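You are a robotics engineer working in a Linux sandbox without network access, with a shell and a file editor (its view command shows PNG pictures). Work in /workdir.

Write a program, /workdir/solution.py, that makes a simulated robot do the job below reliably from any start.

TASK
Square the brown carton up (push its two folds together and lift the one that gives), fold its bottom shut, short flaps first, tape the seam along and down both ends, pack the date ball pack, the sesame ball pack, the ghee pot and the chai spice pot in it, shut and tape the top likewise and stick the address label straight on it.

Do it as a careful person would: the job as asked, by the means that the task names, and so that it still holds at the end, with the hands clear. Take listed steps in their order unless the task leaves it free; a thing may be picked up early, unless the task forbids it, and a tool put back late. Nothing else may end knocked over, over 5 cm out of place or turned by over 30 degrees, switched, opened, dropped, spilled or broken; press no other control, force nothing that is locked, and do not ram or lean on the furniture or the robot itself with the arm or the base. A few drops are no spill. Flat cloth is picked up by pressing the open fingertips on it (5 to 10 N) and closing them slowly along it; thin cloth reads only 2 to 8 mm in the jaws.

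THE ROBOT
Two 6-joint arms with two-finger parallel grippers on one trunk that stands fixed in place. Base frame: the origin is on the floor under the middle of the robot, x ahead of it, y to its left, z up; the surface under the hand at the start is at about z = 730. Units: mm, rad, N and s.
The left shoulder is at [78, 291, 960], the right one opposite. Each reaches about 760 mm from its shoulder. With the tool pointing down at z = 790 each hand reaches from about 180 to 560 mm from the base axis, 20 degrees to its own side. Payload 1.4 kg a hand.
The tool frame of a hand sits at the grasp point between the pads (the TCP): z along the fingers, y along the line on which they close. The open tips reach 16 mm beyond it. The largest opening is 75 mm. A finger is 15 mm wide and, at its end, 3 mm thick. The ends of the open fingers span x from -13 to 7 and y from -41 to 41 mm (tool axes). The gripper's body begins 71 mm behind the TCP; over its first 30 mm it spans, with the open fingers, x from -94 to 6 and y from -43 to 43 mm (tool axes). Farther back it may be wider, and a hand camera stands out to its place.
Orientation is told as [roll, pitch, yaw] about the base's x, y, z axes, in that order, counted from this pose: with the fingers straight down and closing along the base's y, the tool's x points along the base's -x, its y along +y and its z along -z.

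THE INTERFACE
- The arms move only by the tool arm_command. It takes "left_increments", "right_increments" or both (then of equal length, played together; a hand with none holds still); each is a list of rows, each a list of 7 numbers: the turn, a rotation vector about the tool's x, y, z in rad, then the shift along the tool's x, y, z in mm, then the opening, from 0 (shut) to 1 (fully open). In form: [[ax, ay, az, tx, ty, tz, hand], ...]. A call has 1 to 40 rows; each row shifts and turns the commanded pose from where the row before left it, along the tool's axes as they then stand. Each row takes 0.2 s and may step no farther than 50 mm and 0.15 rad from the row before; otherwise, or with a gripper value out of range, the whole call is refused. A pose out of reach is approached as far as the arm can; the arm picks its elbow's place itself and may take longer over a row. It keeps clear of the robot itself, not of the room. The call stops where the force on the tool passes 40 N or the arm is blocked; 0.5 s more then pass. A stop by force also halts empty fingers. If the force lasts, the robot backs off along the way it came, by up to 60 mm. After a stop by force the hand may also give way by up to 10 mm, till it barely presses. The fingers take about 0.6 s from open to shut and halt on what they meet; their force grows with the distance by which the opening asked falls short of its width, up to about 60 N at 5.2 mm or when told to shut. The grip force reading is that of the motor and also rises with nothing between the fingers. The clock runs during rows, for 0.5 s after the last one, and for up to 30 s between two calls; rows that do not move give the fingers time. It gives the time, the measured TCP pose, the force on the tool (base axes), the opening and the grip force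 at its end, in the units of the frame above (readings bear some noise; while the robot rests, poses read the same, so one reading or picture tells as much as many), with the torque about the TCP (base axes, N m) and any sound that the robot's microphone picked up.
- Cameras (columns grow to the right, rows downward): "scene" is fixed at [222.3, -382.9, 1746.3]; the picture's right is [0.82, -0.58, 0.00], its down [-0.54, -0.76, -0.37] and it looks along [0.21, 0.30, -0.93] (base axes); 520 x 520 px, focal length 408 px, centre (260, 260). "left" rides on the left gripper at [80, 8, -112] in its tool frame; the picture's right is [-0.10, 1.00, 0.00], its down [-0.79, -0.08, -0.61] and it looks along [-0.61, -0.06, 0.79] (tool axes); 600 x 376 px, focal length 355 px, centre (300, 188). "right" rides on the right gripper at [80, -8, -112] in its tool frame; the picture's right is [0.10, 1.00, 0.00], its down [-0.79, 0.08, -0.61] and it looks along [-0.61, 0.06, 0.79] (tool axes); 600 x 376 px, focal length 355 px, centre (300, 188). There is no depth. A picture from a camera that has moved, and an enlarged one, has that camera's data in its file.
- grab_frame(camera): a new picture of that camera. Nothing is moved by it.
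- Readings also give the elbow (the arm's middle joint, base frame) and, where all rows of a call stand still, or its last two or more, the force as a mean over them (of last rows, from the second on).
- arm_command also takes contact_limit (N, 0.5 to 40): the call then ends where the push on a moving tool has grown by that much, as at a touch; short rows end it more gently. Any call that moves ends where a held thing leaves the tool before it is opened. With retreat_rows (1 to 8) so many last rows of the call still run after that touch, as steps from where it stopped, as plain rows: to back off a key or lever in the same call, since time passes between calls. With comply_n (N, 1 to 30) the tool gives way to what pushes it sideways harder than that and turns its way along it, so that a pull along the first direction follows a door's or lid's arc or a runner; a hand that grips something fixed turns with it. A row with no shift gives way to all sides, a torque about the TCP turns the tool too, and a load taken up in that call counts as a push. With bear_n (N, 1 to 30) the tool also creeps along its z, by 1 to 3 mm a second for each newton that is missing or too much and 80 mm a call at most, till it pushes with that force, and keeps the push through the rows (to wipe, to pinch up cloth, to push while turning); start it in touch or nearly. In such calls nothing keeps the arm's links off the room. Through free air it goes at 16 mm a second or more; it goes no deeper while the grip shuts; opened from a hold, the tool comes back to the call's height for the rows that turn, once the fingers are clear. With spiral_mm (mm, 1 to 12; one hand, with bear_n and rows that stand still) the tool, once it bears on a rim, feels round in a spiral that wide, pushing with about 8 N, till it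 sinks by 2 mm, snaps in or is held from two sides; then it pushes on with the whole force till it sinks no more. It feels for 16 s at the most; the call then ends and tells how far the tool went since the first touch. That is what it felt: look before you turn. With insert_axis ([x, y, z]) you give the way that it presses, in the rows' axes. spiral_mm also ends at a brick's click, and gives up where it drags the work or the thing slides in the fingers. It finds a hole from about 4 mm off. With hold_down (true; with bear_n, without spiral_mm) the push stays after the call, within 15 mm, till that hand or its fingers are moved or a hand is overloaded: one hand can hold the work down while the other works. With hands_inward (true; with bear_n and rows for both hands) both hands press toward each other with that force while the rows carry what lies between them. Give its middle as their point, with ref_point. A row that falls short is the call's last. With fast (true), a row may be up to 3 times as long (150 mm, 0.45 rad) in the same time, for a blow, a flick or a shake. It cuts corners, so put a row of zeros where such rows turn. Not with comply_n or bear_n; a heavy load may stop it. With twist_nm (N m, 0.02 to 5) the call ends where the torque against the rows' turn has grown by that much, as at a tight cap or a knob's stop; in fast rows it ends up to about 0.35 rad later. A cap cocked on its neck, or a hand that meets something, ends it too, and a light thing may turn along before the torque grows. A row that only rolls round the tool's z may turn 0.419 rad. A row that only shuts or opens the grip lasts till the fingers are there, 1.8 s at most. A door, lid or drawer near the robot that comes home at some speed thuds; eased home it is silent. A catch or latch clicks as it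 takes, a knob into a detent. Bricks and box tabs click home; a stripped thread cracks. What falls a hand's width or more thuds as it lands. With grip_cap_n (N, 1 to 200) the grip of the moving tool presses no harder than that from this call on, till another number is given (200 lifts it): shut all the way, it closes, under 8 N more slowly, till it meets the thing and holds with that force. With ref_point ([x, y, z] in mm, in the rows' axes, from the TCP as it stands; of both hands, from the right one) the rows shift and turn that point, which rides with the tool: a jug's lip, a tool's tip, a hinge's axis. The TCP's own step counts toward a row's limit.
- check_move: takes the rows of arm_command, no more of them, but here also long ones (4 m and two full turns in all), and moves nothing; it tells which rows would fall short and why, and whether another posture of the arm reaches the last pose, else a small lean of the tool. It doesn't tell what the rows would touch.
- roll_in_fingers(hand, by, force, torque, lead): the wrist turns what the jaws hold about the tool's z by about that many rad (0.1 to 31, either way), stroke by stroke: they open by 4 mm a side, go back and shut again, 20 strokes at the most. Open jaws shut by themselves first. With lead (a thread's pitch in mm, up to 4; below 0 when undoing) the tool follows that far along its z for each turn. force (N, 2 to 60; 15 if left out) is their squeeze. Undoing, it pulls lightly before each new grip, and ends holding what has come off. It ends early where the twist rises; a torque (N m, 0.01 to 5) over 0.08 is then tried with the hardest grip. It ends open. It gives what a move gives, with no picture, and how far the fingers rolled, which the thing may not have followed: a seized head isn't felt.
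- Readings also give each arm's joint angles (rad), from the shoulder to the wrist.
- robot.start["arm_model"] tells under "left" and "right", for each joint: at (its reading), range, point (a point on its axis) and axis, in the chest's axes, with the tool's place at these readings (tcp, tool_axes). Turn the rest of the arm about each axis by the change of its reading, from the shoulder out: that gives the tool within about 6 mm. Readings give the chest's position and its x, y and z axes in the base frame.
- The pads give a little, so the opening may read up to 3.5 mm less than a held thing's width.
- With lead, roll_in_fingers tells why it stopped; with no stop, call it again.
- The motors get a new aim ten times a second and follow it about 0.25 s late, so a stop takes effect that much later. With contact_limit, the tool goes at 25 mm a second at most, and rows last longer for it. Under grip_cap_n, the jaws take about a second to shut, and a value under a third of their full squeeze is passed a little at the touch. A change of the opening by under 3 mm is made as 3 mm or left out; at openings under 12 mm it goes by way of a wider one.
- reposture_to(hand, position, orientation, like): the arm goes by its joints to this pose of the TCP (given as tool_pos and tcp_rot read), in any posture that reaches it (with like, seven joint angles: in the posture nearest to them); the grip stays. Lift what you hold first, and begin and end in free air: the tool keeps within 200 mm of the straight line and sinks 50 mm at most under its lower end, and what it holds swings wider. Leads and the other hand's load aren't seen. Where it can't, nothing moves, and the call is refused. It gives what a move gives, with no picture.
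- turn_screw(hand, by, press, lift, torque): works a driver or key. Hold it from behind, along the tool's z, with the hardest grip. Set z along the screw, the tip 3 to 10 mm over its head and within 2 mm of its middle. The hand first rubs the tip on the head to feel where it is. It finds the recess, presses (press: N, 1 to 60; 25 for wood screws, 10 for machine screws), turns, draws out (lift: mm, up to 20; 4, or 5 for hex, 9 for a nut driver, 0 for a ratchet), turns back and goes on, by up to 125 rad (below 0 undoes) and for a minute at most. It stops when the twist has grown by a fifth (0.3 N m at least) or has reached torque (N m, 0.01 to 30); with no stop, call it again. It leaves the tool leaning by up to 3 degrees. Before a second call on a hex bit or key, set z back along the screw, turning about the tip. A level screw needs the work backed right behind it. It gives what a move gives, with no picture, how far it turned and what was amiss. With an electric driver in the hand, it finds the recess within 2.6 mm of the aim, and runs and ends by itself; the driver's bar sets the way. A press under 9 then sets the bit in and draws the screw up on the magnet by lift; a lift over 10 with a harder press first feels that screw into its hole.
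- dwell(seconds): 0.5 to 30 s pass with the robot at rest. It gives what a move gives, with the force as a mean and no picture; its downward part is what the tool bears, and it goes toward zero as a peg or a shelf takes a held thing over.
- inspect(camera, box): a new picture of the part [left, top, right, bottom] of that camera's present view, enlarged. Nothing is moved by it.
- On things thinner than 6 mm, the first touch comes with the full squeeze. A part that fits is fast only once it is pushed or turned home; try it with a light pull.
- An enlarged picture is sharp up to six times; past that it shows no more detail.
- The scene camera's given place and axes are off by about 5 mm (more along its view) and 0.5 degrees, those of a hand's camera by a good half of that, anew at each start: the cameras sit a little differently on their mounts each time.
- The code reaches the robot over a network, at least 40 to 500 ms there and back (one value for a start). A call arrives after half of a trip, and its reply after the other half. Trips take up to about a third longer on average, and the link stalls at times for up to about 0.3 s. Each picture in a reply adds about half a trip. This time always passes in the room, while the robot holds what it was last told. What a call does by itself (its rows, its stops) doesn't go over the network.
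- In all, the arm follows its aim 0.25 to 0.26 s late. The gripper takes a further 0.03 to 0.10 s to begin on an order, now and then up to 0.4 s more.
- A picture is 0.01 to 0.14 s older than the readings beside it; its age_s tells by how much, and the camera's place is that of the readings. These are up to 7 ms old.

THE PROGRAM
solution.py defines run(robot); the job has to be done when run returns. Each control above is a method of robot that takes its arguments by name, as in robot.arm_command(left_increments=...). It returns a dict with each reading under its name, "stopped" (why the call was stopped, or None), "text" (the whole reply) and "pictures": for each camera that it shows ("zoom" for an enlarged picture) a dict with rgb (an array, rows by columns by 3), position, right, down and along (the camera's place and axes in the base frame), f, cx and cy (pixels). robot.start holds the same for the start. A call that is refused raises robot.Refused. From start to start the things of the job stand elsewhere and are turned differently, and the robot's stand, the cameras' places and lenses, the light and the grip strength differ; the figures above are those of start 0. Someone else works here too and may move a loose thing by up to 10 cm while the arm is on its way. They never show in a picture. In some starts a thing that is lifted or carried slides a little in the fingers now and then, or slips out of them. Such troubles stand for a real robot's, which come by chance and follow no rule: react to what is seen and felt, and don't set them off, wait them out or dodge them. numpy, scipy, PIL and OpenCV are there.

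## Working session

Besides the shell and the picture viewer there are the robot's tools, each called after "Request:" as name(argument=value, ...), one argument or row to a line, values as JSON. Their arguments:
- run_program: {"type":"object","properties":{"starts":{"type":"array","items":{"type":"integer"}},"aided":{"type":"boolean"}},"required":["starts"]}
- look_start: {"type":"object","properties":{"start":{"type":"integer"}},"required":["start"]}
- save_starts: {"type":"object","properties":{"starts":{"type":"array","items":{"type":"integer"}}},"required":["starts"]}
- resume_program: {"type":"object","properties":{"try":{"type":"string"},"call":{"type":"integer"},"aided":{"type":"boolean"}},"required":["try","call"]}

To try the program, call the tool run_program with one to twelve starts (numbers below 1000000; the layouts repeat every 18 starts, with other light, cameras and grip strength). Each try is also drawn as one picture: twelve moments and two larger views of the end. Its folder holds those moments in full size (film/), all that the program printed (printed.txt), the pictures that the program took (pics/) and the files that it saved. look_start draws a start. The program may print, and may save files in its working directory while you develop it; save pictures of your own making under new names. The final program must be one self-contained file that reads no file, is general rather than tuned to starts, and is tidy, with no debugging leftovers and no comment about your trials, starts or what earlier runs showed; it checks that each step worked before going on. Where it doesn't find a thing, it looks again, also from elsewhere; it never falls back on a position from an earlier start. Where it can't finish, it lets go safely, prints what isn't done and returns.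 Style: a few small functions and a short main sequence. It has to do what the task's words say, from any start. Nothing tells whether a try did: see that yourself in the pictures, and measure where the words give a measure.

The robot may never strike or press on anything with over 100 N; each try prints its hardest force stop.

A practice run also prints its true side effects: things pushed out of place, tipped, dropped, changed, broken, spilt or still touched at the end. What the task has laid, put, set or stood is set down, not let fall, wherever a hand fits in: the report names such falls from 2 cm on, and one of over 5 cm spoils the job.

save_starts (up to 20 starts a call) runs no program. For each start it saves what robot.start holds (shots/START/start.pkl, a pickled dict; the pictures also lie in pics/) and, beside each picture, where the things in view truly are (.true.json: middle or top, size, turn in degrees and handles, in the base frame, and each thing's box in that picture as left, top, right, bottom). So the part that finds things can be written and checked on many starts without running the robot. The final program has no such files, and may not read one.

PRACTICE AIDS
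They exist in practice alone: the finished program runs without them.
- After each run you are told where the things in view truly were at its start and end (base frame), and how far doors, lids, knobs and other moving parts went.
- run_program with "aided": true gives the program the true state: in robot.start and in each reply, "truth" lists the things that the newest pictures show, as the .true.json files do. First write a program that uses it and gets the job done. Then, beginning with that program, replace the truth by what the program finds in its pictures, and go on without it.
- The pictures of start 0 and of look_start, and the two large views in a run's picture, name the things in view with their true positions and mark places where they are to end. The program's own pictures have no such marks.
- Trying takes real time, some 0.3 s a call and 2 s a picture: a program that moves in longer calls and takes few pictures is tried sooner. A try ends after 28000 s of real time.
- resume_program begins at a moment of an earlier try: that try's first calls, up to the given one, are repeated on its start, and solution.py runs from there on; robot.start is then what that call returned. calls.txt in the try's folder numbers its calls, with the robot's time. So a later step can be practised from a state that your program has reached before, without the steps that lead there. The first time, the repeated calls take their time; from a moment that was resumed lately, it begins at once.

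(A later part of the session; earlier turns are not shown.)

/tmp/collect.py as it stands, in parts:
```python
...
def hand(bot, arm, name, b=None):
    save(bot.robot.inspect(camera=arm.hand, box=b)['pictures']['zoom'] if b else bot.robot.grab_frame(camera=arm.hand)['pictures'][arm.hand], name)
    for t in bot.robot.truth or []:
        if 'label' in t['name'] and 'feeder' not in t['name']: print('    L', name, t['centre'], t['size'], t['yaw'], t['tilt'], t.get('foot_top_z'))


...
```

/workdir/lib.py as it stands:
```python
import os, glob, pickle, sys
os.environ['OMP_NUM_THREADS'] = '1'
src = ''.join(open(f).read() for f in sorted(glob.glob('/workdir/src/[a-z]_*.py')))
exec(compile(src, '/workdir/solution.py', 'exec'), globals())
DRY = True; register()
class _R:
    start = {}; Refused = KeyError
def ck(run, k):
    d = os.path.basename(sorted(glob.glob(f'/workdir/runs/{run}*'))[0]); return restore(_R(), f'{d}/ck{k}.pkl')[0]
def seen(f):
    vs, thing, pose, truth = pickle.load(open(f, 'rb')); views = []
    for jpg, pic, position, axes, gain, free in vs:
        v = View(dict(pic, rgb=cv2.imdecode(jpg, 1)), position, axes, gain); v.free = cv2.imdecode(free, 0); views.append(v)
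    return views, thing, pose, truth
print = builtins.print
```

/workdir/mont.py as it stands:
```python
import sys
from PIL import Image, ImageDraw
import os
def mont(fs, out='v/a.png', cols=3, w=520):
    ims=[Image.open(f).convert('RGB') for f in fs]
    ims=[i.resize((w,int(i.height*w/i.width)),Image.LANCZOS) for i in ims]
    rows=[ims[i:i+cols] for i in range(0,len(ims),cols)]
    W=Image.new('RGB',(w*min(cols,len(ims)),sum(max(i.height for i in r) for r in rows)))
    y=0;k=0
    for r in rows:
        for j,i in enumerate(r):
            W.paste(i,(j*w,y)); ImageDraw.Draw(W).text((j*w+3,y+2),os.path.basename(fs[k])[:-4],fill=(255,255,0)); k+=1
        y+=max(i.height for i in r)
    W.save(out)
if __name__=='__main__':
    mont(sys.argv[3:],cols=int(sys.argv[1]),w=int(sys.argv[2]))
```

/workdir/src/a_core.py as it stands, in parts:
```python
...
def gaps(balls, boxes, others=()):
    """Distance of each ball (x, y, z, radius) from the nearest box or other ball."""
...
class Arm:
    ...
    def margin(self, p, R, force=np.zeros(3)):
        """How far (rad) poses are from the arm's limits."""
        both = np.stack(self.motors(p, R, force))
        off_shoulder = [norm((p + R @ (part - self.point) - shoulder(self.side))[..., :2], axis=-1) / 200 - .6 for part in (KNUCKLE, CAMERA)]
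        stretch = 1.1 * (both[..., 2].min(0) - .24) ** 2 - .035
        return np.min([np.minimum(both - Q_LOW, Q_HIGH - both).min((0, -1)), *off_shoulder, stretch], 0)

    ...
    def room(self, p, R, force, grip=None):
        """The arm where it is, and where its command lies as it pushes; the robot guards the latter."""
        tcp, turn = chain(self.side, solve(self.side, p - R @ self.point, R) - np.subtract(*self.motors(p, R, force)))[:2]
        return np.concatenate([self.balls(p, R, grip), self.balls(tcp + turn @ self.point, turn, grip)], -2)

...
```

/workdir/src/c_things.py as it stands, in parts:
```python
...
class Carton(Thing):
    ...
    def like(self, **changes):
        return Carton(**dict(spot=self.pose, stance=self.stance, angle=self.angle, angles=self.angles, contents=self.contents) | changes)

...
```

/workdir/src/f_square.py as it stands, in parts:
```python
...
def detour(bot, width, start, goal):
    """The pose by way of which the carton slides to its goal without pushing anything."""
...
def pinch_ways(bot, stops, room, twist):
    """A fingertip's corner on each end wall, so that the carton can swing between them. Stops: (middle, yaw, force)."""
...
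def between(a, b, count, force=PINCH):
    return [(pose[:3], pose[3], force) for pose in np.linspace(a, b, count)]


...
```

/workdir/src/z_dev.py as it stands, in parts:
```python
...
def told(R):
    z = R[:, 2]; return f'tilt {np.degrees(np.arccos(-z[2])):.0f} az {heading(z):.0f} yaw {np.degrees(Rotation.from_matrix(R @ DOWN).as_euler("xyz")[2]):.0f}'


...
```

Request:
run_program(
  starts=[203,234,250,251,243,236,240,241,248],
  aided=true,
)

```text
start 203: the program ran to its end; ended at 2046 s after 1110 calls; force stops 0; side effects: none; picture: runs/102_start203/film.png
truly, at the start (base frame, mm): brown carton middle [472.0, -166.0, 732.0], turned -95.0 degrees; date ball pack middle [667.0, 158.0, 761.0], turned -115.0 degrees; brown carton inside top [427.0, -162.0, 808.0], turned -95.0 degrees; sesame ball pack middle [590.0, 194.0, 761.0], turned -115.0 degrees; ghee pot middle [523.0, 275.0, 763.0], turned -115.0 degrees; chai spice pot middle [485.0, 194.0, 761.0], turned -115.0 degrees; address label middle [744.0, -22.0, 805.0], turned -88.0 degrees; brown carton left bottom flap middle [390.0, -123.0, 738.0], turned to 0.0 degrees (shut 90.0, open 0.0); brown carton front bottom flap middle [383.0, -158.0, 732.0], turned to 0.0 degrees (shut 90.0, open 0.0); brown carton left wall middle [475.0, -131.0, 738.0], turned to 2.0 degrees (shut 90.0, open 0.0); brown carton back bottom flap middle [369.0, -307.0, 741.0], turned to 0.0 degrees (shut 90.0, open 0.0); order board middle [576.0, 200.0, 736.0], turned -115.0 degrees; brown carton left top flap middle [560.0, -139.0, 738.0], turned to 0.0 degrees (shut 90.0, open 0.0); brown carton back wall middle [458.0, -316.0, 741.0], turned to 178.0 degrees (shut 90.0, open 0.0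); brown carton front top flap middle [560.0, -175.0, 732.0], turned to 0.0 degrees (shut 90.0, open 0.0); brown carton back top flap middle [546.0, -324.0, 741.0], turned to 0.0 degrees (shut 90.0, open 0.0)
truly, at the end (base frame, mm): brown carton middle [490.0, -45.0, 782.0], turned -45.0 degrees; address label middle [453.0, -72.0, 835.0], turned -134.0 degrees; order board middle [576.0, 200.0, 736.0], turned -115.0 degrees; brown carton left wall middle [358.0, -23.0, 782.0], turned to 87.5 degrees (shut 90.0, open 0.0); brown carton left top flap middle [387.0, -48.0, 829.0], turned to 89.8 degrees (shut 90.0, open 0.0)
truly, parts that move: brown carton left bottom flap turns from 90 (shut) to 0 (open) degrees: 0 at the start, 0 to 107.1 on the way, 89.7 at the end; brown carton front bottom flap turns from 90 (shut) to 0 (open) degrees: 0 at the start, -2.5 to 90.6 on the way, 90 at the end; brown carton left wall turns from 90 (shut) to 0 (open) degrees: 2 at the start, 2 to 135 on the way, 87.5 at the end; brown carton back bottom flap turns from 90 (shut) to 0 (open) degrees: 0 at the start, -2 to 90.3 on the way, 90 at the end; brown carton left top flap turns from 90 (shut) to 0 (open) degrees: 0 at the start, 0 to 97.8 on the way, 89.8 at the end; brown carton back wall turns from 90 (shut) to 0 (open) degrees: 178 at the start, 45 to 178 on the way, 92.5 at the end; brown carton front top flap turns from 90 (shut) to 0 (open) degrees: 0 at the start, -0.1 to 90.3 on the way, 90.2 at the end; brown carton back top flap turns from 90 (shut) to 0 (open) degrees: 0 at the start, -1.8 to 90.4 on the way, 89.7 at the end
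  FAILED #12 @546 the date ball pack is not in the fingers ['pack:1776', 'grasp:1537']
  FAILED #12 @567 the date ball pack is not in the fingers ['pack:1776', 'grasp:1537']
END 22 @ 1110

start 234: the program ran to its end; ended at 1899 s after 1063 calls; force stops 0; side effects: none; picture: runs/102_start234/film.png
truly, at the start (base frame, mm): brown carton middle [407.0, -113.0, 732.0], turned -91.0 degrees; date ball pack middle [558.0, 227.0, 761.0], turned -75.0 degrees; brown carton inside top [362.0, -112.0, 808.0], turned -91.0 degrees; sesame ball pack middle [476.0, 205.0, 761.0], turned -75.0 degrees; ghee pot middle [372.0, 224.0, 763.0], turned -75.0 degrees; chai spice pot middle [396.0, 137.0, 761.0], turned -75.0 degrees; address label middle [694.0, -15.0, 805.0], turned -72.0 degrees; brown carton left bottom flap middle [323.0, -77.0, 738.0], turned to 0.0 degrees (shut 90.0, open 0.0); brown carton front bottom flap middle [318.0, -112.0, 732.0], turned to 0.0 degrees (shut 90.0, open 0.0); brown carton left wall middle [408.0, -78.0, 738.0], turned to 2.0 degrees (shut 90.0, open 0.0); brown carton back bottom flap middle [316.0, -261.0, 741.0], turned to 0.0 degrees (shut 90.0, open 0.0); brown carton back wall middle [405.0, -263.0, 741.0], turned to 178.0 degrees (shut 90.0, open 0.0); order board middle [461.0, 201.0, 736.0], turned -75.0 degrees; brown carton left top flap middle [493.0, -79.0, 738.0], turned to 0.0 degrees (shut 90.0, open 0.0); brown carton front top flap middle [496.0, -114.0, 732.0], turned to 0.0 degrees (shut 90.0, open 0.0); brown carton back top flap middle [493.0, -264.0, 741.0], turned to 0.0 degrees (shut 90.0, open 0.0)
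truly, at the end (base frame, mm): brown carton middle [500.0, -37.0, 782.0], turned -43.0 degrees; address label middle [470.0, -68.0, 835.0], turned -131.0 degrees; order board middle [461.0, 201.0, 736.0], turned -75.0 degrees; brown carton left wall middle [368.0, -19.0, 782.0], turned to 87.5 degrees (shut 90.0, open 0.0); brown carton left top flap middle [397.0, -44.0, 829.0], turned to 89.8 degrees (shut 90.0, open 0.0); brown carton front top flap middle [474.0, -65.0, 833.0], turned to 90.1 degrees (shut 90.0, open 0.0)
truly, parts that move: brown carton left bottom flap turns from 90 (shut) to 0 (open) degrees: 0 at the start, 0 to 110.9 on the way, 89.7 at the end; brown carton front bottom flap turns from 90 (shut) to 0 (open) degrees: 0 at the start, -2.3 to 90.8 on the way, 90 at the end; brown carton left wall turns from 90 (shut) to 0 (open) degrees: 2 at the start, 2 to 135 on the way, 87.5 at the end; brown carton back bottom flap turns from 90 (shut) to 0 (open) degrees: 0 at the start, -1.5 to 90.3 on the way, 90 at the end; brown carton back wall turns from 90 (shut) to 0 (open) degrees: 178 at the start, 45 to 178 on the way, 92.5 at the end; brown carton left top flap turns from 90 (shut) to 0 (open) degrees: 0 at the start, 0 to 98 on the way, 89.8 at the end; brown carton front top flap turns from 90 (shut) to 0 (open) degrees: 0 at the start, -0.2 to 90.3 on the way, 90.1 at the end; brown carton back top flap turns from 90 (shut) to 0 (open) degrees: 0 at the start, -1.5 to 90.3 on the way, 89.8 at the end
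  FAILED #14 @627 a hand is held up ['pull_packs:1796', 'follow:797']
END 22 @ 1063

start 250: the program ran to its end; ended at 1763 s after 812 calls; force stops 0; side effects: none; picture: runs/102_start250/film.png
truly, at the start (base frame, mm): brown carton middle [393.0, -279.0, 732.0], turned -104.0 degrees; date ball pack middle [405.0, 150.0, 761.0], turned 22.0 degrees; brown carton inside top [350.0, -268.0, 808.0], turned -104.0 degrees; sesame ball pack middle [437.0, 71.0, 761.0], turned 22.0 degrees; ghee pot middle [432.0, -34.0, 763.0], turned 22.0 degrees; chai spice pot middle [515.0, 1.0, 761.0], turned 22.0 degrees; address label middle [634.0, -97.0, 805.0], turned -101.0 degrees; brown carton left bottom flap middle [319.0, -224.0, 738.0], turned to 0.0 degrees (shut 90.0, open 0.0); brown carton front bottom flap middle [307.0, -257.0, 732.0], turned to 0.0 degrees (shut 90.0, open 0.0); brown carton left wall middle [401.0, -245.0, 738.0], turned to 2.0 degrees (shut 90.0, open 0.0); brown carton left top flap middle [484.0, -265.0, 738.0], turned to 0.0 degrees (shut 90.0, open 0.0); order board middle [443.0, 57.0, 736.0], turned 22.0 degrees; brown carton front top flap middle [479.0, -300.0, 732.0], turned to 0.0 degrees (shut 90.0, open 0.0); brown carton back bottom flap middle [270.0, -403.0, 741.0], turned to 0.0 degrees (shut 90.0, open 0.0); brown carton back wall middle [357.0, -424.0, 741.0], turned to 178.0 degrees (shut 90.0, open 0.0); brown carton back top flap middle [443.0, -446.0, 741.0], turned to 0.0 degrees (shut 90.0, open 0.0)
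truly, at the end (base frame, mm): brown carton middle [368.0, -71.0, 782.0], turned -57.0 degrees; date ball pack middle [265.0, -101.0, 756.0], turned -54.0 degrees; brown carton inside top [304.0, -113.0, 738.0], turned -57.0 degrees; sesame ball pack middle [319.0, -69.0, 756.0], turned -59.0 degrees; ghee pot middle [250.0, -100.0, 796.0], turned 11.0 degrees; chai spice pot middle [309.0, -64.0, 794.0], turned -84.0 degrees; address label middle [634.0, -97.0, 805.0], turned -101.0 degrees; brown carton left wall middle [245.0, -22.0, 782.0], turned to 87.4 degrees (shut 90.0, open 0.0); brown carton left top flap middle [245.0, -22.0, 867.0], turned to 0.0 degrees (shut 90.0, open 0.0); brown carton left bottom flap middle [267.0, -53.0, 735.0], turned to 89.7 degrees (shut 90.0, open 0.0); brown carton front bottom flap middle [336.0, -92.0, 732.0], turned to 90.0 degrees (shut 90.0, open 0.0); brown carton back bottom flap middle [275.0, -139.0, 732.0], turned to 90.0 degrees (shut 90.0, open 0.0); brown carton front top flap middle [368.0, -72.0, 871.0], turned to 0.9 degrees (shut 90.0, open 0.0); brown carton back wall middle [243.0, -160.0, 782.0], turned to 92.6 degrees (shut 90.0, open 0.0); brown carton back top flap middle [243.0, -160.0, 871.0], turned to 0.3 degrees (shut 90.0, open 0.0); order board middle [443.0, 57.0, 736.0], turned 22.0 degrees
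truly, parts that move: brown carton left bottom flap turns from 90 (shut) to 0 (open) degrees: 0 at the start, 0 to 113.7 on the way, 89.7 at the end; brown carton front bottom flap turns from 90 (shut) to 0 (open) degrees: 0 at the start, -2.9 to 90.9 on the way, 90 at the end; brown carton left wall turns from 90 (shut) to 0 (open) degrees: 2 at the start, 2 to 135 on the way, 87.4 at the end; brown carton left top flap turns from 90 (shut) to 0 (open) degrees: 0 at the start, 0 to 0 on the way, 0 at the end; brown carton front top flap turns from 90 (shut) to 0 (open) degrees: 0 at the start, -0.2 to 7.3 on the way, 0.9 at the end; brown carton back bottom flap turns from 90 (shut) to 0 (open) degrees: 0 at the start, -1.7 to 90.3 on the way, 90 at the end; brown carton back wall turns from 90 (shut) to 0 (open) degrees: 178 at the start, 45 to 178 on the way, 92.6 at the end; brown carton back top flap turns from 90 (shut) to 0 (open) degrees: 0 at the start, -1.7 to 3.9 on the way, 0.3 at the end
  FAILED #17 @784 the left arm is held up ['fold_shut:1521', 'bring:1352', 'drag:1293', 'lead:1268', 'approach:936', 'start:816', 'travel:811']
  FAILED #17 @793 the left arm is held up ['fold_shut:1521', 'bring:1352', 'drag:1293', 'lead:1268', 'approach:936', 'start:816', 'travel:811']
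  FAILED #17 @802 the left arm is held up ['fold_shut:1521', 'bring:1352', 'drag:1293', 'lead:1268', 'approach:936', 'start:816', 'travel:811']
  FAILED #17 @811 the left arm is held up ['fold_shut:1521', 'bring:1352', 'drag:1293', 'lead:1268', 'approach:936', 'start:816', 'travel:811']

start 251: the program ran to its end; ended at 1690 s after 822 calls; force stops 0; side effects: none; picture: runs/102_start251/film.png
truly, at the start (base frame, mm): brown carton middle [480.0, -203.0, 732.0], turned -85.0 degrees; date ball pack middle [356.0, 173.0, 761.0], turned 39.0 degrees; brown carton inside top [436.0, -207.0, 808.0], turned -85.0 degrees; sesame ball pack middle [410.0, 107.0, 761.0], turned 39.0 degrees; ghee pot middle [434.0, 5.0, 763.0], turned 39.0 degrees; chai spice pot middle [504.0, 62.0, 761.0], turned 39.0 degrees; address label middle [663.0, -50.0, 805.0], turned -102.0 degrees; brown carton left bottom flap middle [393.0, -175.0, 738.0], turned to 0.0 degrees (shut 90.0, open 0.0); brown carton front bottom flap middle [392.0, -210.0, 732.0], turned to 0.0 degrees (shut 90.0, open 0.0); brown carton left wall middle [477.0, -168.0, 738.0], turned to 2.0 degrees (shut 90.0, open 0.0); brown carton back bottom flap middle [404.0, -360.0, 741.0], turned to 0.0 degrees (shut 90.0, open 0.0); brown carton left top flap middle [562.0, -161.0, 738.0], turned to 0.0 degrees (shut 90.0, open 0.0); brown carton front top flap middle [569.0, -196.0, 732.0], turned to 0.0 degrees (shut 90.0, open 0.0); order board middle [419.0, 96.0, 736.0], turned 39.0 degrees; brown carton back wall middle [493.0, -353.0, 741.0], turned to 178.0 degrees (shut 90.0, open 0.0); brown carton right bottom flap middle [411.0, -394.0, 734.0], turned to -0.0 degrees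 (shut 90.0, open 0.0)
truly, at the end (base frame, mm): brown carton middle [370.0, -50.0, 782.0], turned -54.0 degrees; sesame ball pack middle [316.0, -50.0, 756.0], turned 128.0 degrees; chai spice pot middle [314.0, -43.0, 794.0], turned -35.0 degrees; address label middle [663.0, -50.0, 805.0], turned -102.0 degrees; brown carton left wall middle [244.0, -6.0, 782.0], turned to 87.5 degrees (shut 90.0, open 0.0); brown carton left top flap middle [244.0, -7.0, 867.0], turned to 0.4 degrees (shut 90.0, open 0.0); brown carton front bottom flap middle [339.0, -72.0, 732.0], turned to 90.0 degrees (shut 90.0, open 0.0); brown carton back bottom flap middle [280.0, -122.0, 732.0], turned to 90.0 degrees (shut 90.0, open 0.0); brown carton front top flap middle [369.0, -50.0, 871.0], turned to 1.1 degrees (shut 90.0, open 0.0); brown carton back wall middle [249.0, -145.0, 782.0], turned to 92.5 degrees (shut 90.0, open 0.0); order board middle [419.0, 96.0, 736.0], turned 39.0 degrees; brown carton back top flap middle [249.0, -144.0, 871.0], turned to 1.0 degrees (shut 90.0, open 0.0); brown carton right wall middle [375.0, -188.0, 782.0], turned to 87.5 degrees (shut 90.0, open 0.0); brown carton right top flap middle [375.0, -188.0, 867.0], turned to -1.4 degrees (shut 90.0, open 0.0)
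truly, parts that move: brown carton left bottom flap turns from 90 (shut) to 0 (open) degrees: 0 at the start, 0 to 107.3 on the way, 89.7 at the end; brown carton front bottom flap turns from 90 (shut) to 0 (open) degrees: 0 at the start, -2.8 to 90.7 on the way, 90 at the end; brown carton left wall turns from 90 (shut) to 0 (open) degrees: 2 at the start, 2 to 135 on the way, 87.5 at the end; brown carton back bottom flap turns from 90 (shut) to 0 (open) degrees: 0 at the start, -1.6 to 90.3 on the way, 90 at the end; brown carton left top flap turns from 90 (shut) to 0 (open) degrees: 0 at the start, 0 to 2.9 on the way, 0.4 at the end; brown carton front top flap turns from 90 (shut) to 0 (open) degrees: 0 at the start, -2.4 to 6.6 on the way, 1.1 at the end; brown carton back wall turns from 90 (shut) to 0 (open) degrees: 178 at the start, 45 to 178 on the way, 92.5 at the end; brown carton right bottom flap turns from 90 (shut) to 0 (open) degrees: -0 at the start, -0 to 169.4 on the way, 89.7 at the end
  FAILED #16 @739 the chai spice pot is not in the fingers ['pack:1776', 'grasp:1537']
  FAILED #17 @794 the left arm is held up ['fold_shut:1521', 'bring:1352', 'drag:1293', 'lead:1268', 'approach:936', 'start:816', 'travel:811']
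  FAILED #17 @803 the left arm is held up ['fold_shut:1521', 'bring:1352', 'drag:1293', 'lead:1268', 'approach:936', 'start:816', 'travel:811']
  FAILED #17 @812 the left arm is held up ['fold_shut:1521', 'bring:1352', 'drag:1293', 'lead:1268', 'approach:936', 'start:816', 'travel:811']
  FAILED #17 @821 the left arm is held up ['fold_shut:1521', 'bring:1352', 'drag:1293', 'lead:1268', 'approach:936', 'start:816', 'travel:811']

start 243: the program ran to its end; ended at 1910 s after 1081 calls; force stops 0; side effects: none; picture: runs/102_start243/film.png
truly, at the start (base frame, mm): date ball pack middle [329.0, 112.0, 761.0], turned 102.0 degrees; brown carton inside top [368.0, -255.0, 808.0], turned -75.0 degrees; sesame ball pack middle [412.0, 130.0, 761.0], turned 102.0 degrees; ghee pot middle [515.0, 107.0, 763.0], turned 102.0 degrees; chai spice pot middle [495.0, 195.0, 761.0], turned 102.0 degrees; address label middle [679.0, -27.0, 805.0], turned -90.0 degrees; brown carton left wall middle [402.0, -209.0, 738.0], turned to 2.0 degrees (shut 90.0, open 0.0); brown carton left bottom flap middle [320.0, -232.0, 738.0], turned to 0.0 degrees (shut 90.0, open 0.0); brown carton front bottom flap middle [325.0, -266.0, 732.0], turned to 0.0 degrees (shut 90.0, open 0.0); brown carton left top flap middle [484.0, -187.0, 738.0], turned to 0.0 degrees (shut 90.0, open 0.0); brown carton front top flap middle [497.0, -220.0, 732.0], turned to 0.0 degrees (shut 90.0, open 0.0); brown carton back wall middle [450.0, -388.0, 741.0], turned to 178.0 degrees (shut 90.0, open 0.0); brown carton back bottom flap middle [365.0, -411.0, 741.0], turned to 0.0 degrees (shut 90.0, open 0.0); brown carton back top flap middle [536.0, -365.0, 741.0], turned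 to 0.0 degrees (shut 90.0, open 0.0); order board middle [427.0, 134.0, 736.0], turned 102.0 degrees; label feeder middle [705.0, -27.0, 767.0], turned -90.0 degrees
truly, at the end (base frame, mm): brown carton middle [491.0, -39.0, 782.0], turned -43.0 degrees; address label middle [453.0, -70.0, 835.0], turned -133.0 degrees; order board middle [427.0, 134.0, 736.0], turned 102.0 degrees; brown carton left wall middle [359.0, -21.0, 782.0], turned to 87.4 degrees (shut 90.0, open 0.0); brown carton left top flap middle [388.0, -46.0, 829.0], turned to 89.9 degrees (shut 90.0, open 0.0); brown carton front top flap middle [465.0, -66.0, 833.0], turned to 90.2 degrees (shut 90.0, open 0.0)
truly, parts that move: brown carton left wall turns from 90 (shut) to 0 (open) degrees: 2 at the start, 2 to 135 on the way, 87.4 at the end; brown carton left bottom flap turns from 90 (shut) to 0 (open) degrees: 0 at the start, 0 to 104.3 on the way, 89.7 at the end; brown carton front bottom flap turns from 90 (shut) to 0 (open) degrees: 0 at the start, -5 to 90.7 on the way, 90 at the end; brown carton left top flap turns from 90 (shut) to 0 (open) degrees: 0 at the start, 0 to 97.9 on the way, 89.9 at the end; brown carton front top flap turns from 90 (shut) to 0 (open) degrees: 0 at the start, 0 to 90.3 on the way, 90.2 at the end; brown carton back wall turns from 90 (shut) to 0 (open) degrees: 178 at the start, 45 to 178 on the way, 92.6 at the end; brown carton back bottom flap turns from 90 (shut) to 0 (open) degrees: 0 at the start, -3.4 to 90.3 on the way, 90 at the end; brown carton back top flap turns from 90 (shut) to 0 (open) degrees: 0 at the start, -1.4 to 90.5 on the way, 89.9 at the end
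END 22 @ 1081

start 236: the program ran to its end; ended at 1938 s after 1053 calls; force stops 0; side effects: none; picture: runs/102_start236/film.png
truly, at the start (base frame, mm): brown carton middle [380.0, -145.0, 732.0], turned -90.0 degrees; date ball pack middle [314.0, 105.0, 761.0], turned 176.0 degrees; brown carton inside top [335.0, -145.0, 808.0], turned -90.0 degrees; sesame ball pack middle [319.0, 190.0, 761.0], turned 176.0 degrees; ghee pot middle [370.0, 282.0, 763.0], turned 176.0 degrees; chai spice pot middle [280.0, 288.0, 761.0], turned 176.0 degrees; address label middle [594.0, -20.0, 805.0], turned -90.0 degrees; order board middle [320.0, 205.0, 736.0], turned 176.0 degrees; brown carton right bottom flap middle [295.0, -330.0, 734.0], turned to -0.0 degrees (shut 90.0, open 0.0); brown carton back bottom flap middle [291.0, -295.0, 741.0], turned to 0.0 degrees (shut 90.0, open 0.0); red tape gun middle [390.0, -555.0, 759.0], turned 0.0 degrees; brown carton right wall middle [380.0, -330.0, 734.0], turned to 2.0 degrees (shut 90.0, open 0.0); brown carton back wall middle [380.0, -295.0, 741.0], turned to 178.0 degrees (shut 90.0, open 0.0); brown carton back top flap middle [469.0, -295.0, 741.0], turned to 0.0 degrees (shut 90.0, open 0.0); brown carton left bottom flap middle [295.0, -110.0, 738.0], turned to 0.0 degrees (shut 90.0, open 0.0); brown carton left wall middle [380.0, -110.0, 738.0], turned to 2.0 degrees (shut 90.0, open 0.0)
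truly, at the end (base frame, mm): brown carton middle [496.0, -72.0, 782.0], turned -46.0 degrees; address label middle [459.0, -101.0, 835.0], turned -136.0 degrees; order board middle [320.0, 205.0, 736.0], turned 176.0 degrees; brown carton left wall middle [365.0, -48.0, 782.0], turned to 87.4 degrees (shut 90.0, open 0.0); brown carton left top flap middle [393.0, -74.0, 829.0], turned to 89.8 degrees (shut 90.0, open 0.0)
truly, parts that move: brown carton right bottom flap turns from 90 (shut) to 0 (open) degrees: -0 at the start, -0 to 162.7 on the way, 89.7 at the end; brown carton back bottom flap turns from 90 (shut) to 0 (open) degrees: 0 at the start, -2.6 to 90.3 on the way, 90 at the end; brown carton right wall turns from 90 (shut) to 0 (open) degrees: 2 at the start, 2 to 135 on the way, 87.4 at the end; brown carton back wall turns from 90 (shut) to 0 (open) degrees: 178 at the start, 45 to 178 on the way, 92.6 at the end; brown carton back top flap turns from 90 (shut) to 0 (open) degrees: 0 at the start, -1.5 to 90.4 on the way, 89.9 at the end; brown carton left bottom flap turns from 90 (shut) to 0 (open) degrees: 0 at the start, 0 to 102 on the way, 89.7 at the end; brown carton left wall turns from 90 (shut) to 0 (open) degrees: 2 at the start, 2 to 135 on the way, 87.4 at the end; brown carton front bottom flap turns from 90 (shut) to 0 (open) degrees: 0 at the start, -3.5 to 90.6 on the way, 90 at the end
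END 22 @ 1053

start 240: the program ran to its end; ended at 2184 s after 1150 calls; force stops 0; side effects: none; picture: runs/102_start240/film.png
truly, at the start (base frame, mm): date ball pack middle [455.0, 229.0, 761.0], turned -12.0 degrees; brown carton inside top [306.0, -179.0, 808.0], turned -81.0 degrees; sesame ball pack middle [437.0, 146.0, 761.0], turned -12.0 degrees; ghee pot middle [373.0, 62.0, 763.0], turned -12.0 degrees; chai spice pot middle [462.0, 43.0, 761.0], turned -12.0 degrees; address label middle [635.0, -10.0, 805.0], turned -70.0 degrees; brown carton back wall middle [375.0, -320.0, 741.0], turned to 178.0 degrees (shut 90.0, open 0.0); brown carton left wall middle [344.0, -137.0, 738.0], turned to 2.0 degrees (shut 90.0, open 0.0); brown carton front top flap middle [438.0, -157.0, 732.0], turned to 0.0 degrees (shut 90.0, open 0.0); brown carton left top flap middle [428.0, -123.0, 738.0], turned to 0.0 degrees (shut 90.0, open 0.0); brown carton back top flap middle [462.0, -305.0, 741.0], turned to 0.0 degrees (shut 90.0, open 0.0); brown carton front bottom flap middle [262.0, -187.0, 732.0], turned to 0.0 degrees (shut 90.0, open 0.0); brown carton left bottom flap middle [261.0, -151.0, 738.0], turned to 0.0 degrees (shut 90.0, open 0.0); brown carton back bottom flap middle [287.0, -334.0, 741.0], turned to 0.0 degrees (shut 90.0, open 0.0); carton leaflet middle [657.0, -322.0, 863.0], turned -88.0 degrees; red tape gun middle [370.0, -524.0, 759.0], turned 5.0 degrees
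truly, at the end (base frame, mm): brown carton middle [488.0, -143.0, 782.0], turned -54.0 degrees; address label middle [444.0, -168.0, 835.0], turned -145.0 degrees; order board middle [434.0, 131.0, 736.0], turned -12.0 degrees
truly, parts that move: brown carton back wall turns from 90 (shut) to 0 (open) degrees: 178 at the start, 45 to 178 on the way, 92.6 at the end; brown carton left wall turns from 90 (shut) to 0 (open) degrees: 2 at the start, 2 to 135 on the way, 87.4 at the end; brown carton front top flap turns from 90 (shut) to 0 (open) degrees: 0 at the start, -0.1 to 90.3 on the way, 90.2 at the end; brown carton left top flap turns from 90 (shut) to 0 (open) degrees: 0 at the start, 0 to 97.8 on the way, 89.8 at the end; brown carton back top flap turns from 90 (shut) to 0 (open) degrees: 0 at the start, -1.2 to 90.5 on the way, 89.9 at the end; brown carton front bottom flap turns from 90 (shut) to 0 (open) degrees: 0 at the start, -2.4 to 90.7 on the way, 90 at the end; brown carton left bottom flap turns from 90 (shut) to 0 (open) degrees: 0 at the start, 0 to 106.1 on the way, 89.7 at the end; brown carton back bottom flap turns from 90 (shut) to 0 (open) degrees: 0 at the start, -1.3 to 90.3 on the way, 90 at the end
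END 22 @ 1150

start 241: the program ran to its end; ended at 2290 s after 1079 calls; force stops 0; side effects: none; picture: runs/102_start241/film.png
truly, at the start (base frame, mm): brown carton middle [392.0, -111.0, 732.0], turned -111.0 degrees; date ball pack middle [320.0, 127.0, 761.0], turned 161.0 degrees; brown carton inside top [350.0, -95.0, 808.0], turned -111.0 degrees; sesame ball pack middle [347.0, 208.0, 761.0], turned 161.0 degrees; ghee pot middle [421.0, 283.0, 763.0], turned 161.0 degrees; chai spice pot middle [335.0, 312.0, 761.0], turned 161.0 degrees; address label middle [632.0, 49.0, 805.0], turned -104.0 degrees; brown carton left bottom flap middle [325.0, -48.0, 738.0], turned to 0.0 degrees (shut 90.0, open 0.0); brown carton front bottom flap middle [309.0, -80.0, 732.0], turned to 0.0 degrees (shut 90.0, open 0.0); order board middle [352.0, 222.0, 736.0], turned 161.0 degrees; brown carton left wall middle [404.0, -78.0, 738.0], turned to 2.0 degrees (shut 90.0, open 0.0); brown carton back bottom flap middle [255.0, -220.0, 741.0], turned to 0.0 degrees (shut 90.0, open 0.0); brown carton back wall middle [339.0, -251.0, 741.0], turned to 178.0 degrees (shut 90.0, open 0.0); brown carton left top flap middle [484.0, -108.0, 738.0], turned to 0.0 degrees (shut 90.0, open 0.0); brown carton front top flap middle [475.0, -143.0, 732.0], turned to 0.0 degrees (shut 90.0, open 0.0); brown carton back top flap middle [422.0, -283.0, 741.0], turned to 0.0 degrees (shut 90.0, open 0.0)
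truly, at the end (base frame, mm): brown carton middle [478.0, -28.0, 782.0], turned -41.0 degrees; address label middle [441.0, -61.0, 835.0], turned -130.0 degrees; order board middle [352.0, 222.0, 736.0], turned 161.0 degrees; brown carton left wall middle [345.0, -16.0, 782.0], turned to 87.4 degrees (shut 90.0, open 0.0); brown carton left top flap middle [375.0, -39.0, 829.0], turned to 89.8 degrees (shut 90.0, open 0.0); brown carton front top flap middle [453.0, -57.0, 833.0], turned to 90.1 degrees (shut 90.0, open 0.0)
truly, parts that move: brown carton left bottom flap turns from 90 (shut) to 0 (open) degrees: 0 at the start, 0 to 104.7 on the way, 89.7 at the end; brown carton front bottom flap turns from 90 (shut) to 0 (open) degrees: 0 at the start, -2.3 to 90.7 on the way, 90 at the end; brown carton left wall turns from 90 (shut) to 0 (open) degrees: 2 at the start, 2 to 135 on the way, 87.4 at the end; brown carton back bottom flap turns from 90 (shut) to 0 (open) degrees: 0 at the start, -1.5 to 90.3 on the way, 90 at the end; brown carton back wall turns from 90 (shut) to 0 (open) degrees: 178 at the start, 45 to 178 on the way, 92.5 at the end; brown carton left top flap turns from 90 (shut) to 0 (open) degrees: 0 at the start, 0 to 97.9 on the way, 89.8 at the end; brown carton front top flap turns from 90 (shut) to 0 (open) degrees: 0 at the start, -1 to 90.3 on the way, 90.1 at the end; brown carton back top flap turns from 90 (shut) to 0 (open) degrees: 0 at the start, -0.7 to 90.4 on the way, 89.8 at the end
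END 22 @ 1079

start 248: the program ran to its end; ended at 2052 s after 1066 calls; force stops 0; side effects: none; picture: runs/102_start248/film.png
truly, at the start (base frame, mm): brown carton middle [504.0, -93.0, 732.0], turned -77.0 degrees; date ball pack middle [522.0, 321.0, 761.0], turned -16.0 degrees; brown carton inside top [461.0, -104.0, 808.0], turned -77.0 degrees; sesame ball pack middle [499.0, 239.0, 761.0], turned -16.0 degrees; ghee pot middle [429.0, 161.0, 763.0], turned -16.0 degrees; chai spice pot middle [516.0, 136.0, 761.0], turned -16.0 degrees; address label middle [694.0, 30.0, 805.0], turned -79.0 degrees; brown carton left bottom flap middle [414.0, -79.0, 738.0], turned to 0.0 degrees (shut 90.0, open 0.0); brown carton front bottom flap middle [418.0, -114.0, 732.0], turned to 0.0 degrees (shut 90.0, open 0.0); brown carton left wall middle [496.0, -59.0, 738.0], turned to 2.0 degrees (shut 90.0, open 0.0); brown carton back bottom flap middle [452.0, -260.0, 741.0], turned to 0.0 degrees (shut 90.0, open 0.0); brown carton left top flap middle [579.0, -40.0, 738.0], turned to 0.0 degrees (shut 90.0, open 0.0); brown carton back wall middle [539.0, -239.0, 741.0], turned to 178.0 degrees (shut 90.0, open 0.0); brown carton front top flap middle [591.0, -73.0, 732.0], turned to 0.0 degrees (shut 90.0, open 0.0); brown carton back top flap middle [625.0, -219.0, 741.0], turned to 0.0 degrees (shut 90.0, open 0.0); order board middle [495.0, 225.0, 736.0], turned -16.0 degrees
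truly, at the end (base frame, mm): brown carton middle [486.0, -38.0, 782.0], turned -41.0 degrees; address label middle [449.0, -71.0, 835.0], turned -131.0 degrees; order board middle [495.0, 225.0, 736.0], turned -16.0 degrees; brown carton left wall middle [353.0, -26.0, 782.0], turned to 87.4 degrees (shut 90.0, open 0.0); brown carton left top flap middle [383.0, -49.0, 829.0], turned to 89.8 degrees (shut 90.0, open 0.0)
truly, parts that move: brown carton left bottom flap turns from 90 (shut) to 0 (open) degrees: 0 at the start, 0 to 107.2 on the way, 89.7 at the end; brown carton front bottom flap turns from 90 (shut) to 0 (open) degrees: 0 at the start, -3.3 to 90.8 on the way, 90 at the end; brown carton left wall turns from 90 (shut) to 0 (open) degrees: 2 at the start, 2 to 135 on the way, 87.4 at the end; brown carton back bottom flap turns from 90 (shut) to 0 (open) degrees: 0 at the start, -2.6 to 90.3 on the way, 90 at the end; brown carton left top flap turns from 90 (shut) to 0 (open) degrees: 0 at the start, 0 to 97.8 on the way, 89.8 at the end; brown carton back wall turns from 90 (shut) to 0 (open) degrees: 178 at the start, 45 to 178 on the way, 92.6 at the end; brown carton front top flap turns from 90 (shut) to 0 (open) degrees: 0 at the start, 0 to 90.3 on the way, 90.1 at the end; brown carton back top flap turns from 90 (shut) to 0 (open) degrees: 0 at the start, -0.2 to 90.5 on the way, 89.8 at the end
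END 22 @ 1066
```

```bash
cd /workdir; for s in 250 251; do echo == $s; sed -n '/^#16/,$p' runs/102_start$s/log.txt | grep -v '^       ' | cut -c1-250 | head -18; done; python3 mont.py 2 700 runs/102_start250/f784.png runs/102_start251/f794.png
```

```text
== 250
#16 pack the chai spice pot @744 t1652 cpu 3 m 0.17 s -2l[310 -66 813] g 35 
  T 779 s16 c[ 306 -115  782] d[1 2 0] r[0 0 0] w87.4 up[0 -2 0 1] dn[90 ? ? 90]
  see 781 carton sure 2.4 [ 308 -115  782  123] moved [0 0 0 0]
  T 781  c[ 306 -114  782] d[1 1 0] r[0 0 1] w87.4 up[0 ? ? 1] dn[90 ? ? ?]
  !! 782 left hand out of reach, approached as far as the arm can: row 33 (row 33: the arm would meet the robot's body; short by 11.0 mm and 0.07 rad)
  !! 783 left hand out of reach, approached as far as the arm can: row 2 (row 2: the arm would meet the robot's body; short by 3.0 mm and 0.017 rad)
  !! 784 left hand out of reach, approached as far as the arm can: row 1 (row 1: the arm would meet the robot's body; short by 15.0 mm and 0.105 rad)
  FAILED #17 @784 the left arm is held up ['fold_shut:1521', 'bring:1352', 'drag:1293', 'lead:1268', 'approach:936', 'start:816', 'travel:811']
    784  l [237.4  10.5 781.7] e [0. 0. 0.] [0. 0. 0.] F [0.  0.2 0.2] o 0.0
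    784  r [ -33.8 -527.4  970.9] e [-2.1 -0.2  0.9] [-0.3 -0.  -0.2] F [ 0.1  0.1 -0.9] o 0.0
  T 785 f784 c[ 306 -115  782] d[1 1 0] r[0 0 1] w87.4 up[0 ? 0 1] dn[90 ? 90 90]
Trouble while trying to fold the top shut: the left arm is held up
  see 790 carton sure 2.4 [ 308 -115  782  123] moved [0 0 0 0]
  T 790  c[ 306 -114  782] d[2 1 0] r[0 0 1] w87.4 up[0 ? ? 1] dn[? ? ? ?]
  !! 791 left hand out of reach, approached as far as the arm can: row 35 (row 35: the arm would meet the robot's body; short by 13.0 mm and 0.087 rad)
  !! 792 left hand out of reach, approached as far as the arm can: row 1 (row 1: the arm would meet the robot's body; short by 15.0 mm and 0.105 rad)
  !! 793 left hand out of reach, approached as far as the arm can: row 1 (row 1: the arm would meet the robot's body; short by 16.0 mm and 0.105 rad)
  FAILED #17 @793 the left arm is held up ['fold_shut:1521', 'bring:1352', 'drag:1293', 'lead:1268', 'approach:936', 'start:816', 'travel:811']
== 251
#16 pack the chai spice pot @721 t1585 cpu 9 m 0.09 s 2 g 22 
  T 789 s16 c[310 -97 782] d[1 8 0] r[0 0 1] w87.5 up[0 -1 1 1] dn[90 ? ? 90]
  see 791 carton sure 3.0 [316 -93 782 126] moved [0 0 0 0]
  T 791  c[310 -96 782] d[2 7 0] r[0 0 1] w87.5 up[0 ? ? 1] dn[90 ? ? ?]
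  !! 792 left hand out of reach, approached as far as the arm can: row 32 (row 32: the arm would meet the robot's body; short by 8.0 mm and 0.052 rad)
  !! 793 left hand out of reach, approached as far as the arm can: row 2 (row 2: the arm would meet the robot's body; short by 6.0 mm and 0.035 rad)
  !! 794 left hand out of reach, approached as far as the arm can: row 1 (row 1: the arm would meet the robot's body; short by 18.0 mm and 0.105 rad)
  FAILED #17 @794 the left arm is held up ['fold_shut:1521', 'bring:1352', 'drag:1293', 'lead:1268', 'approach:936', 'start:816', 'travel:811']
    794  l [243.3  31.  782.5] e [0. 0. 0.] [0. 0. 0.] F [-0.  -0.1 -0.2] o 0.0
    794  r [ -30.1 -525.9  970.3] e [1.7 1.3 0.3] [ 0.6 -0.1 -0.5] F [-0.2 -0.2 -0.2] o 0.0
  T 795 f794 c[310 -97 782] d[1 7 0] r[0 0 1] w87.5 up[0 ? 1 1] dn[90 ? 90 90]
Trouble while trying to fold the top shut: the left arm is held up
  see 800 carton sure 3.0 [316 -93 782 126] moved [0 0 0 0]
  T 800  c[310 -96 782] d[2 7 0] r[0 0 1] w87.5 up[0 ? ? 1] dn[90 ? ? ?]
  !! 801 left hand out of reach, approached as far as the arm can: row 33 (row 33: the arm would meet the robot's body; short by 5.0 mm and 0.035 rad)
  !! 802 left hand out of reach, approached as far as the arm can: row 1 (row 1: the arm would meet the robot's body; short by 9.0 mm and 0.07 rad)
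  !! 803 left hand out of reach, approached as far as the arm can: row 1 (row 1: the arm would meet the robot's body; short by 9.0 mm and 0.07 rad)
  FAILED #17 @803 the left arm is held up ['fold_shut:1521', 'bring:1352', 'drag:1293', 'lead:1268', 'approach:936', 'start:816', 'travel:811']
```

View /workdir/v/a.png

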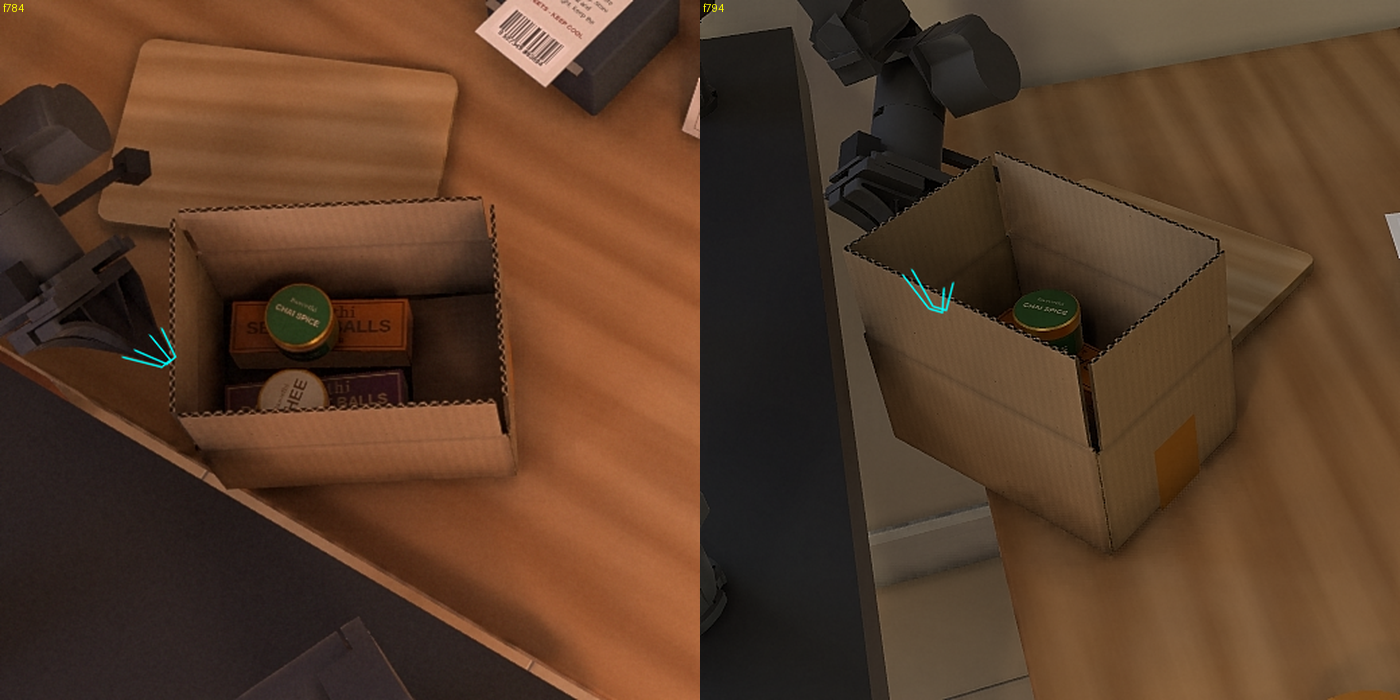

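```bash
cd /workdir; cat > t.py <<'E'
from lib import *
for run in ('102_start250', '102_start251', '101_start232'):
    bot = ck(run, 17); c = bot.carton; print(run, c.pose, bot.station, bot.bay)
    goal = c.like(spot=bot.station)
    via = detour(bot, 160, c.pose, goal.pose)
    stops = between(c.pose, via, 2, 9) + between(via, goal.pose, 2, 9)[1:]
    plans = pinch_ways(bot, stops, (160, 260), 0)
    for arm in bot.arms:
        for w in plans[arm][:4]:
            b = arm.room(w['p'], w['R'], w['force'], 0); g = gaps(b, [bot.room['stand']]); k = g.argmin(); j = (b[:, 0] - b[:, 3])[:len(b) // 2 - 10].argmin()
            print(arm.hand[0], w['p'], told(w['R']), f"m {arm.margin(w['p'], w['R']):.2f} gap {g.min():.0f}", k, len(b) // 2, b[k], 'minx', j, b[j])
E
python3 t.py; grep -h "robot's body" runs/09*/log.txt runs/10*/log.txt | wc -l; grep -l "robot's body" runs/09*/log.txt runs/10*/log.txt; tail -5 runs/102_start250/calls.txt | cut -c1-300
```

```text
102_start250 [ 308.  -115.   782.   123.3] [ 480. -230.  128.] [ 320. -120.  124.]
l [223.8   5.5 783.5] tilt 63 az -113 yaw 179 m 0.18 gap 6 52 81 [183.4 106.3 855.6  17. ] minx 52 [183.4 106.3 855.6  17. ]
l [235.8 -12.9 783.5] tilt 63 az -113 yaw 179 m 0.25 gap 19 52 81 [195.5  87.9 855.6  17. ] minx 52 [195.5  87.9 855.6  17. ]
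l [239.1 -17.9 783.5] tilt 63 az -113 yaw 179 m 0.26 gap 22 52 81 [198.8  82.9 855.6  17. ] minx 52 [198.8  82.9 855.6  17. ]
l [ 317.2 -135.8  783.5] tilt 63 az -111 yaw -179 m 0.43 gap 74 71 81 [ 106.3  253.3 1007.5   44. ] minx 52 [272.8 -36.8 855.6  17. ]
r [ 392.  -236.6  782.5] tilt 63 az 62 yaw -13 m 0.29 gap 74 66 81 [ 255.9 -325.5  801.7   22. ] minx 66 [ 255.9 -325.5  801.7   22. ]
r [ 379.9 -218.2  782.5] tilt 63 az 62 yaw -13 m 0.31 gap 62 66 81 [ 243.8 -307.1  801.7   22. ] minx 66 [ 243.8 -307.1  801.7   22. ]
r [ 376.6 -213.2  782.5] tilt 63 az 62 yaw -13 m 0.30 gap 28 147 81 [ 209.6 -285.7  815.2   22. ] minx 66 [ 240.5 -302.1  801.7   22. ]
r [ 462.6 -325.3  782.5] tilt 63 az 64 yaw -10 m 0.25 gap 68 152 81 [ 125.2 -328.7 1001.6   44. ] minx 66 [ 330.3 -419.7  801.7   22. ]
102_start251 [316.5 -92.5 782.  125.9] [ 440. -200.  130.] [ 330. -100.  128.]
l [227.   24.1 783.5] tilt 63 az -111 yaw -179 m 0.12 gap 5 52 81 [182.2 123.  855.6  17. ] minx 52 [182.2 123.  855.6  17. ]
l [239.9   6.3 783.5] tilt 63 az -111 yaw -179 m 0.19 gap 18 52 81 [195.1 105.2 855.6  17. ] minx 52 [195.1 105.2 855.6  17. ]
l [243.4   1.4 783.5] tilt 63 az -111 yaw -179 m 0.22 gap 22 52 81 [198.6 100.3 855.6  17. ] minx 52 [198.6 100.3 855.6  17. ]
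l [301.8 -55.  783.5] tilt 63 az -109 yaw -177 m 0.39 gap 76 52 81 [253.5  42.2 855.6  17. ] minx 52 [253.5  42.2 855.6  17. ]
r [ 401.9 -212.5  778. ] tilt 42 az 81 yaw -99 m 0.48 gap 78 71 81 [ 119.6 -311.8 1011.9   44. ] minx 52 [ 353.5 -331.1  801.5   17. ]
r [ 389.1 -194.6  778. ] tilt 42 az 81 yaw -99 m 0.42 gap 80 71 81 [ 117.9 -308.6 1013.6   44. ] minx 52 [ 340.6 -313.2  801.5   17. ]
r [ 385.5 -189.8  778. ] tilt 42 az 81 yaw -99 m 0.40 gap 79 152 81 [ 118.5 -305.7 1013.4   44. ] minx 52 [ 337.1 -308.4  801.5   17. ]
r [ 450.8 -241.   778. ] tilt 42 az 83 yaw -97 m 0.59 gap 70 152 81 [ 127.8 -314.2 1003.9   44. ] minx 52 [ 406.6 -361.2  801.5   17. ]
101_start232 [ 314.  -131.   782.   122.4] [ 470. -230.  128.] [ 320. -130.  124.]
l [231.6  -9.2 783.5] tilt 63 az -114 yaw 178 m 0.22 gap 16 52 81 [192.8  92.1 855.6  17. ] minx 52 [192.8  92.1 855.6  17. ]
l [243.4 -27.8 783.5] tilt 63 az -114 yaw 178 m 0.26 gap 28 52 81 [204.6  73.6 855.6  17. ] minx 52 [204.6  73.6 855.6  17. ]
l [246.6 -32.9 783.5] tilt 63 az -114 yaw 178 m 0.27 gap 31 52 81 [207.8  68.5 855.6  17. ] minx 52 [207.8  68.5 855.6  17. ]
l [ 317.9 -155.2  783.5] tilt 63 az -111 yaw -179 m 0.45 gap 72 71 81 [ 106.1  250.7 1005.8   44. ] minx 52 [274.3 -55.9 855.6  17. ]
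r [ 396.1 -253.9  782.5] tilt 63 az 61 yaw -14 m 0.29 gap 77 66 81 [ 258.7 -340.7  801.7   22. ] minx 66 [ 258.7 -340.7  801.7   22. ]
r [ 384.3 -235.3  782.5] tilt 63 az 61 yaw -14 m 0.30 gap 65 66 81 [ 246.9 -322.1  801.7   22. ] minx 66 [ 246.9 -322.1  801.7   22. ]
r [ 381.1 -230.2  782.5] tilt 63 az 61 yaw -14 m 0.31 gap 31 147 81 [ 213.2 -298.1  815.6   22. ] minx 66 [ 243.7 -317.   801.7   22. ]
r [ 461.8 -345.9  782.5] tilt 63 az 64 yaw -11 m 0.26 gap 66 152 81 [ 125.2 -332.4  999.6   44. ] minx 66 [ 328.8 -439.2  801.7   22. ]
34
runs/099_start181/log.txt
runs/099_start197/log.txt
runs/100_start213/log.txt
runs/101_start217/log.txt
runs/101_start232/log.txt
runs/102_start240/log.txt
runs/102_start250/log.txt
runs/102_start251/log.txt
808 1746.1 s inspect
809 1759.8 s arm_command
810 1760.9 s arm_command
811 1762.0 s arm_command
812 1762.3 s inspect
```

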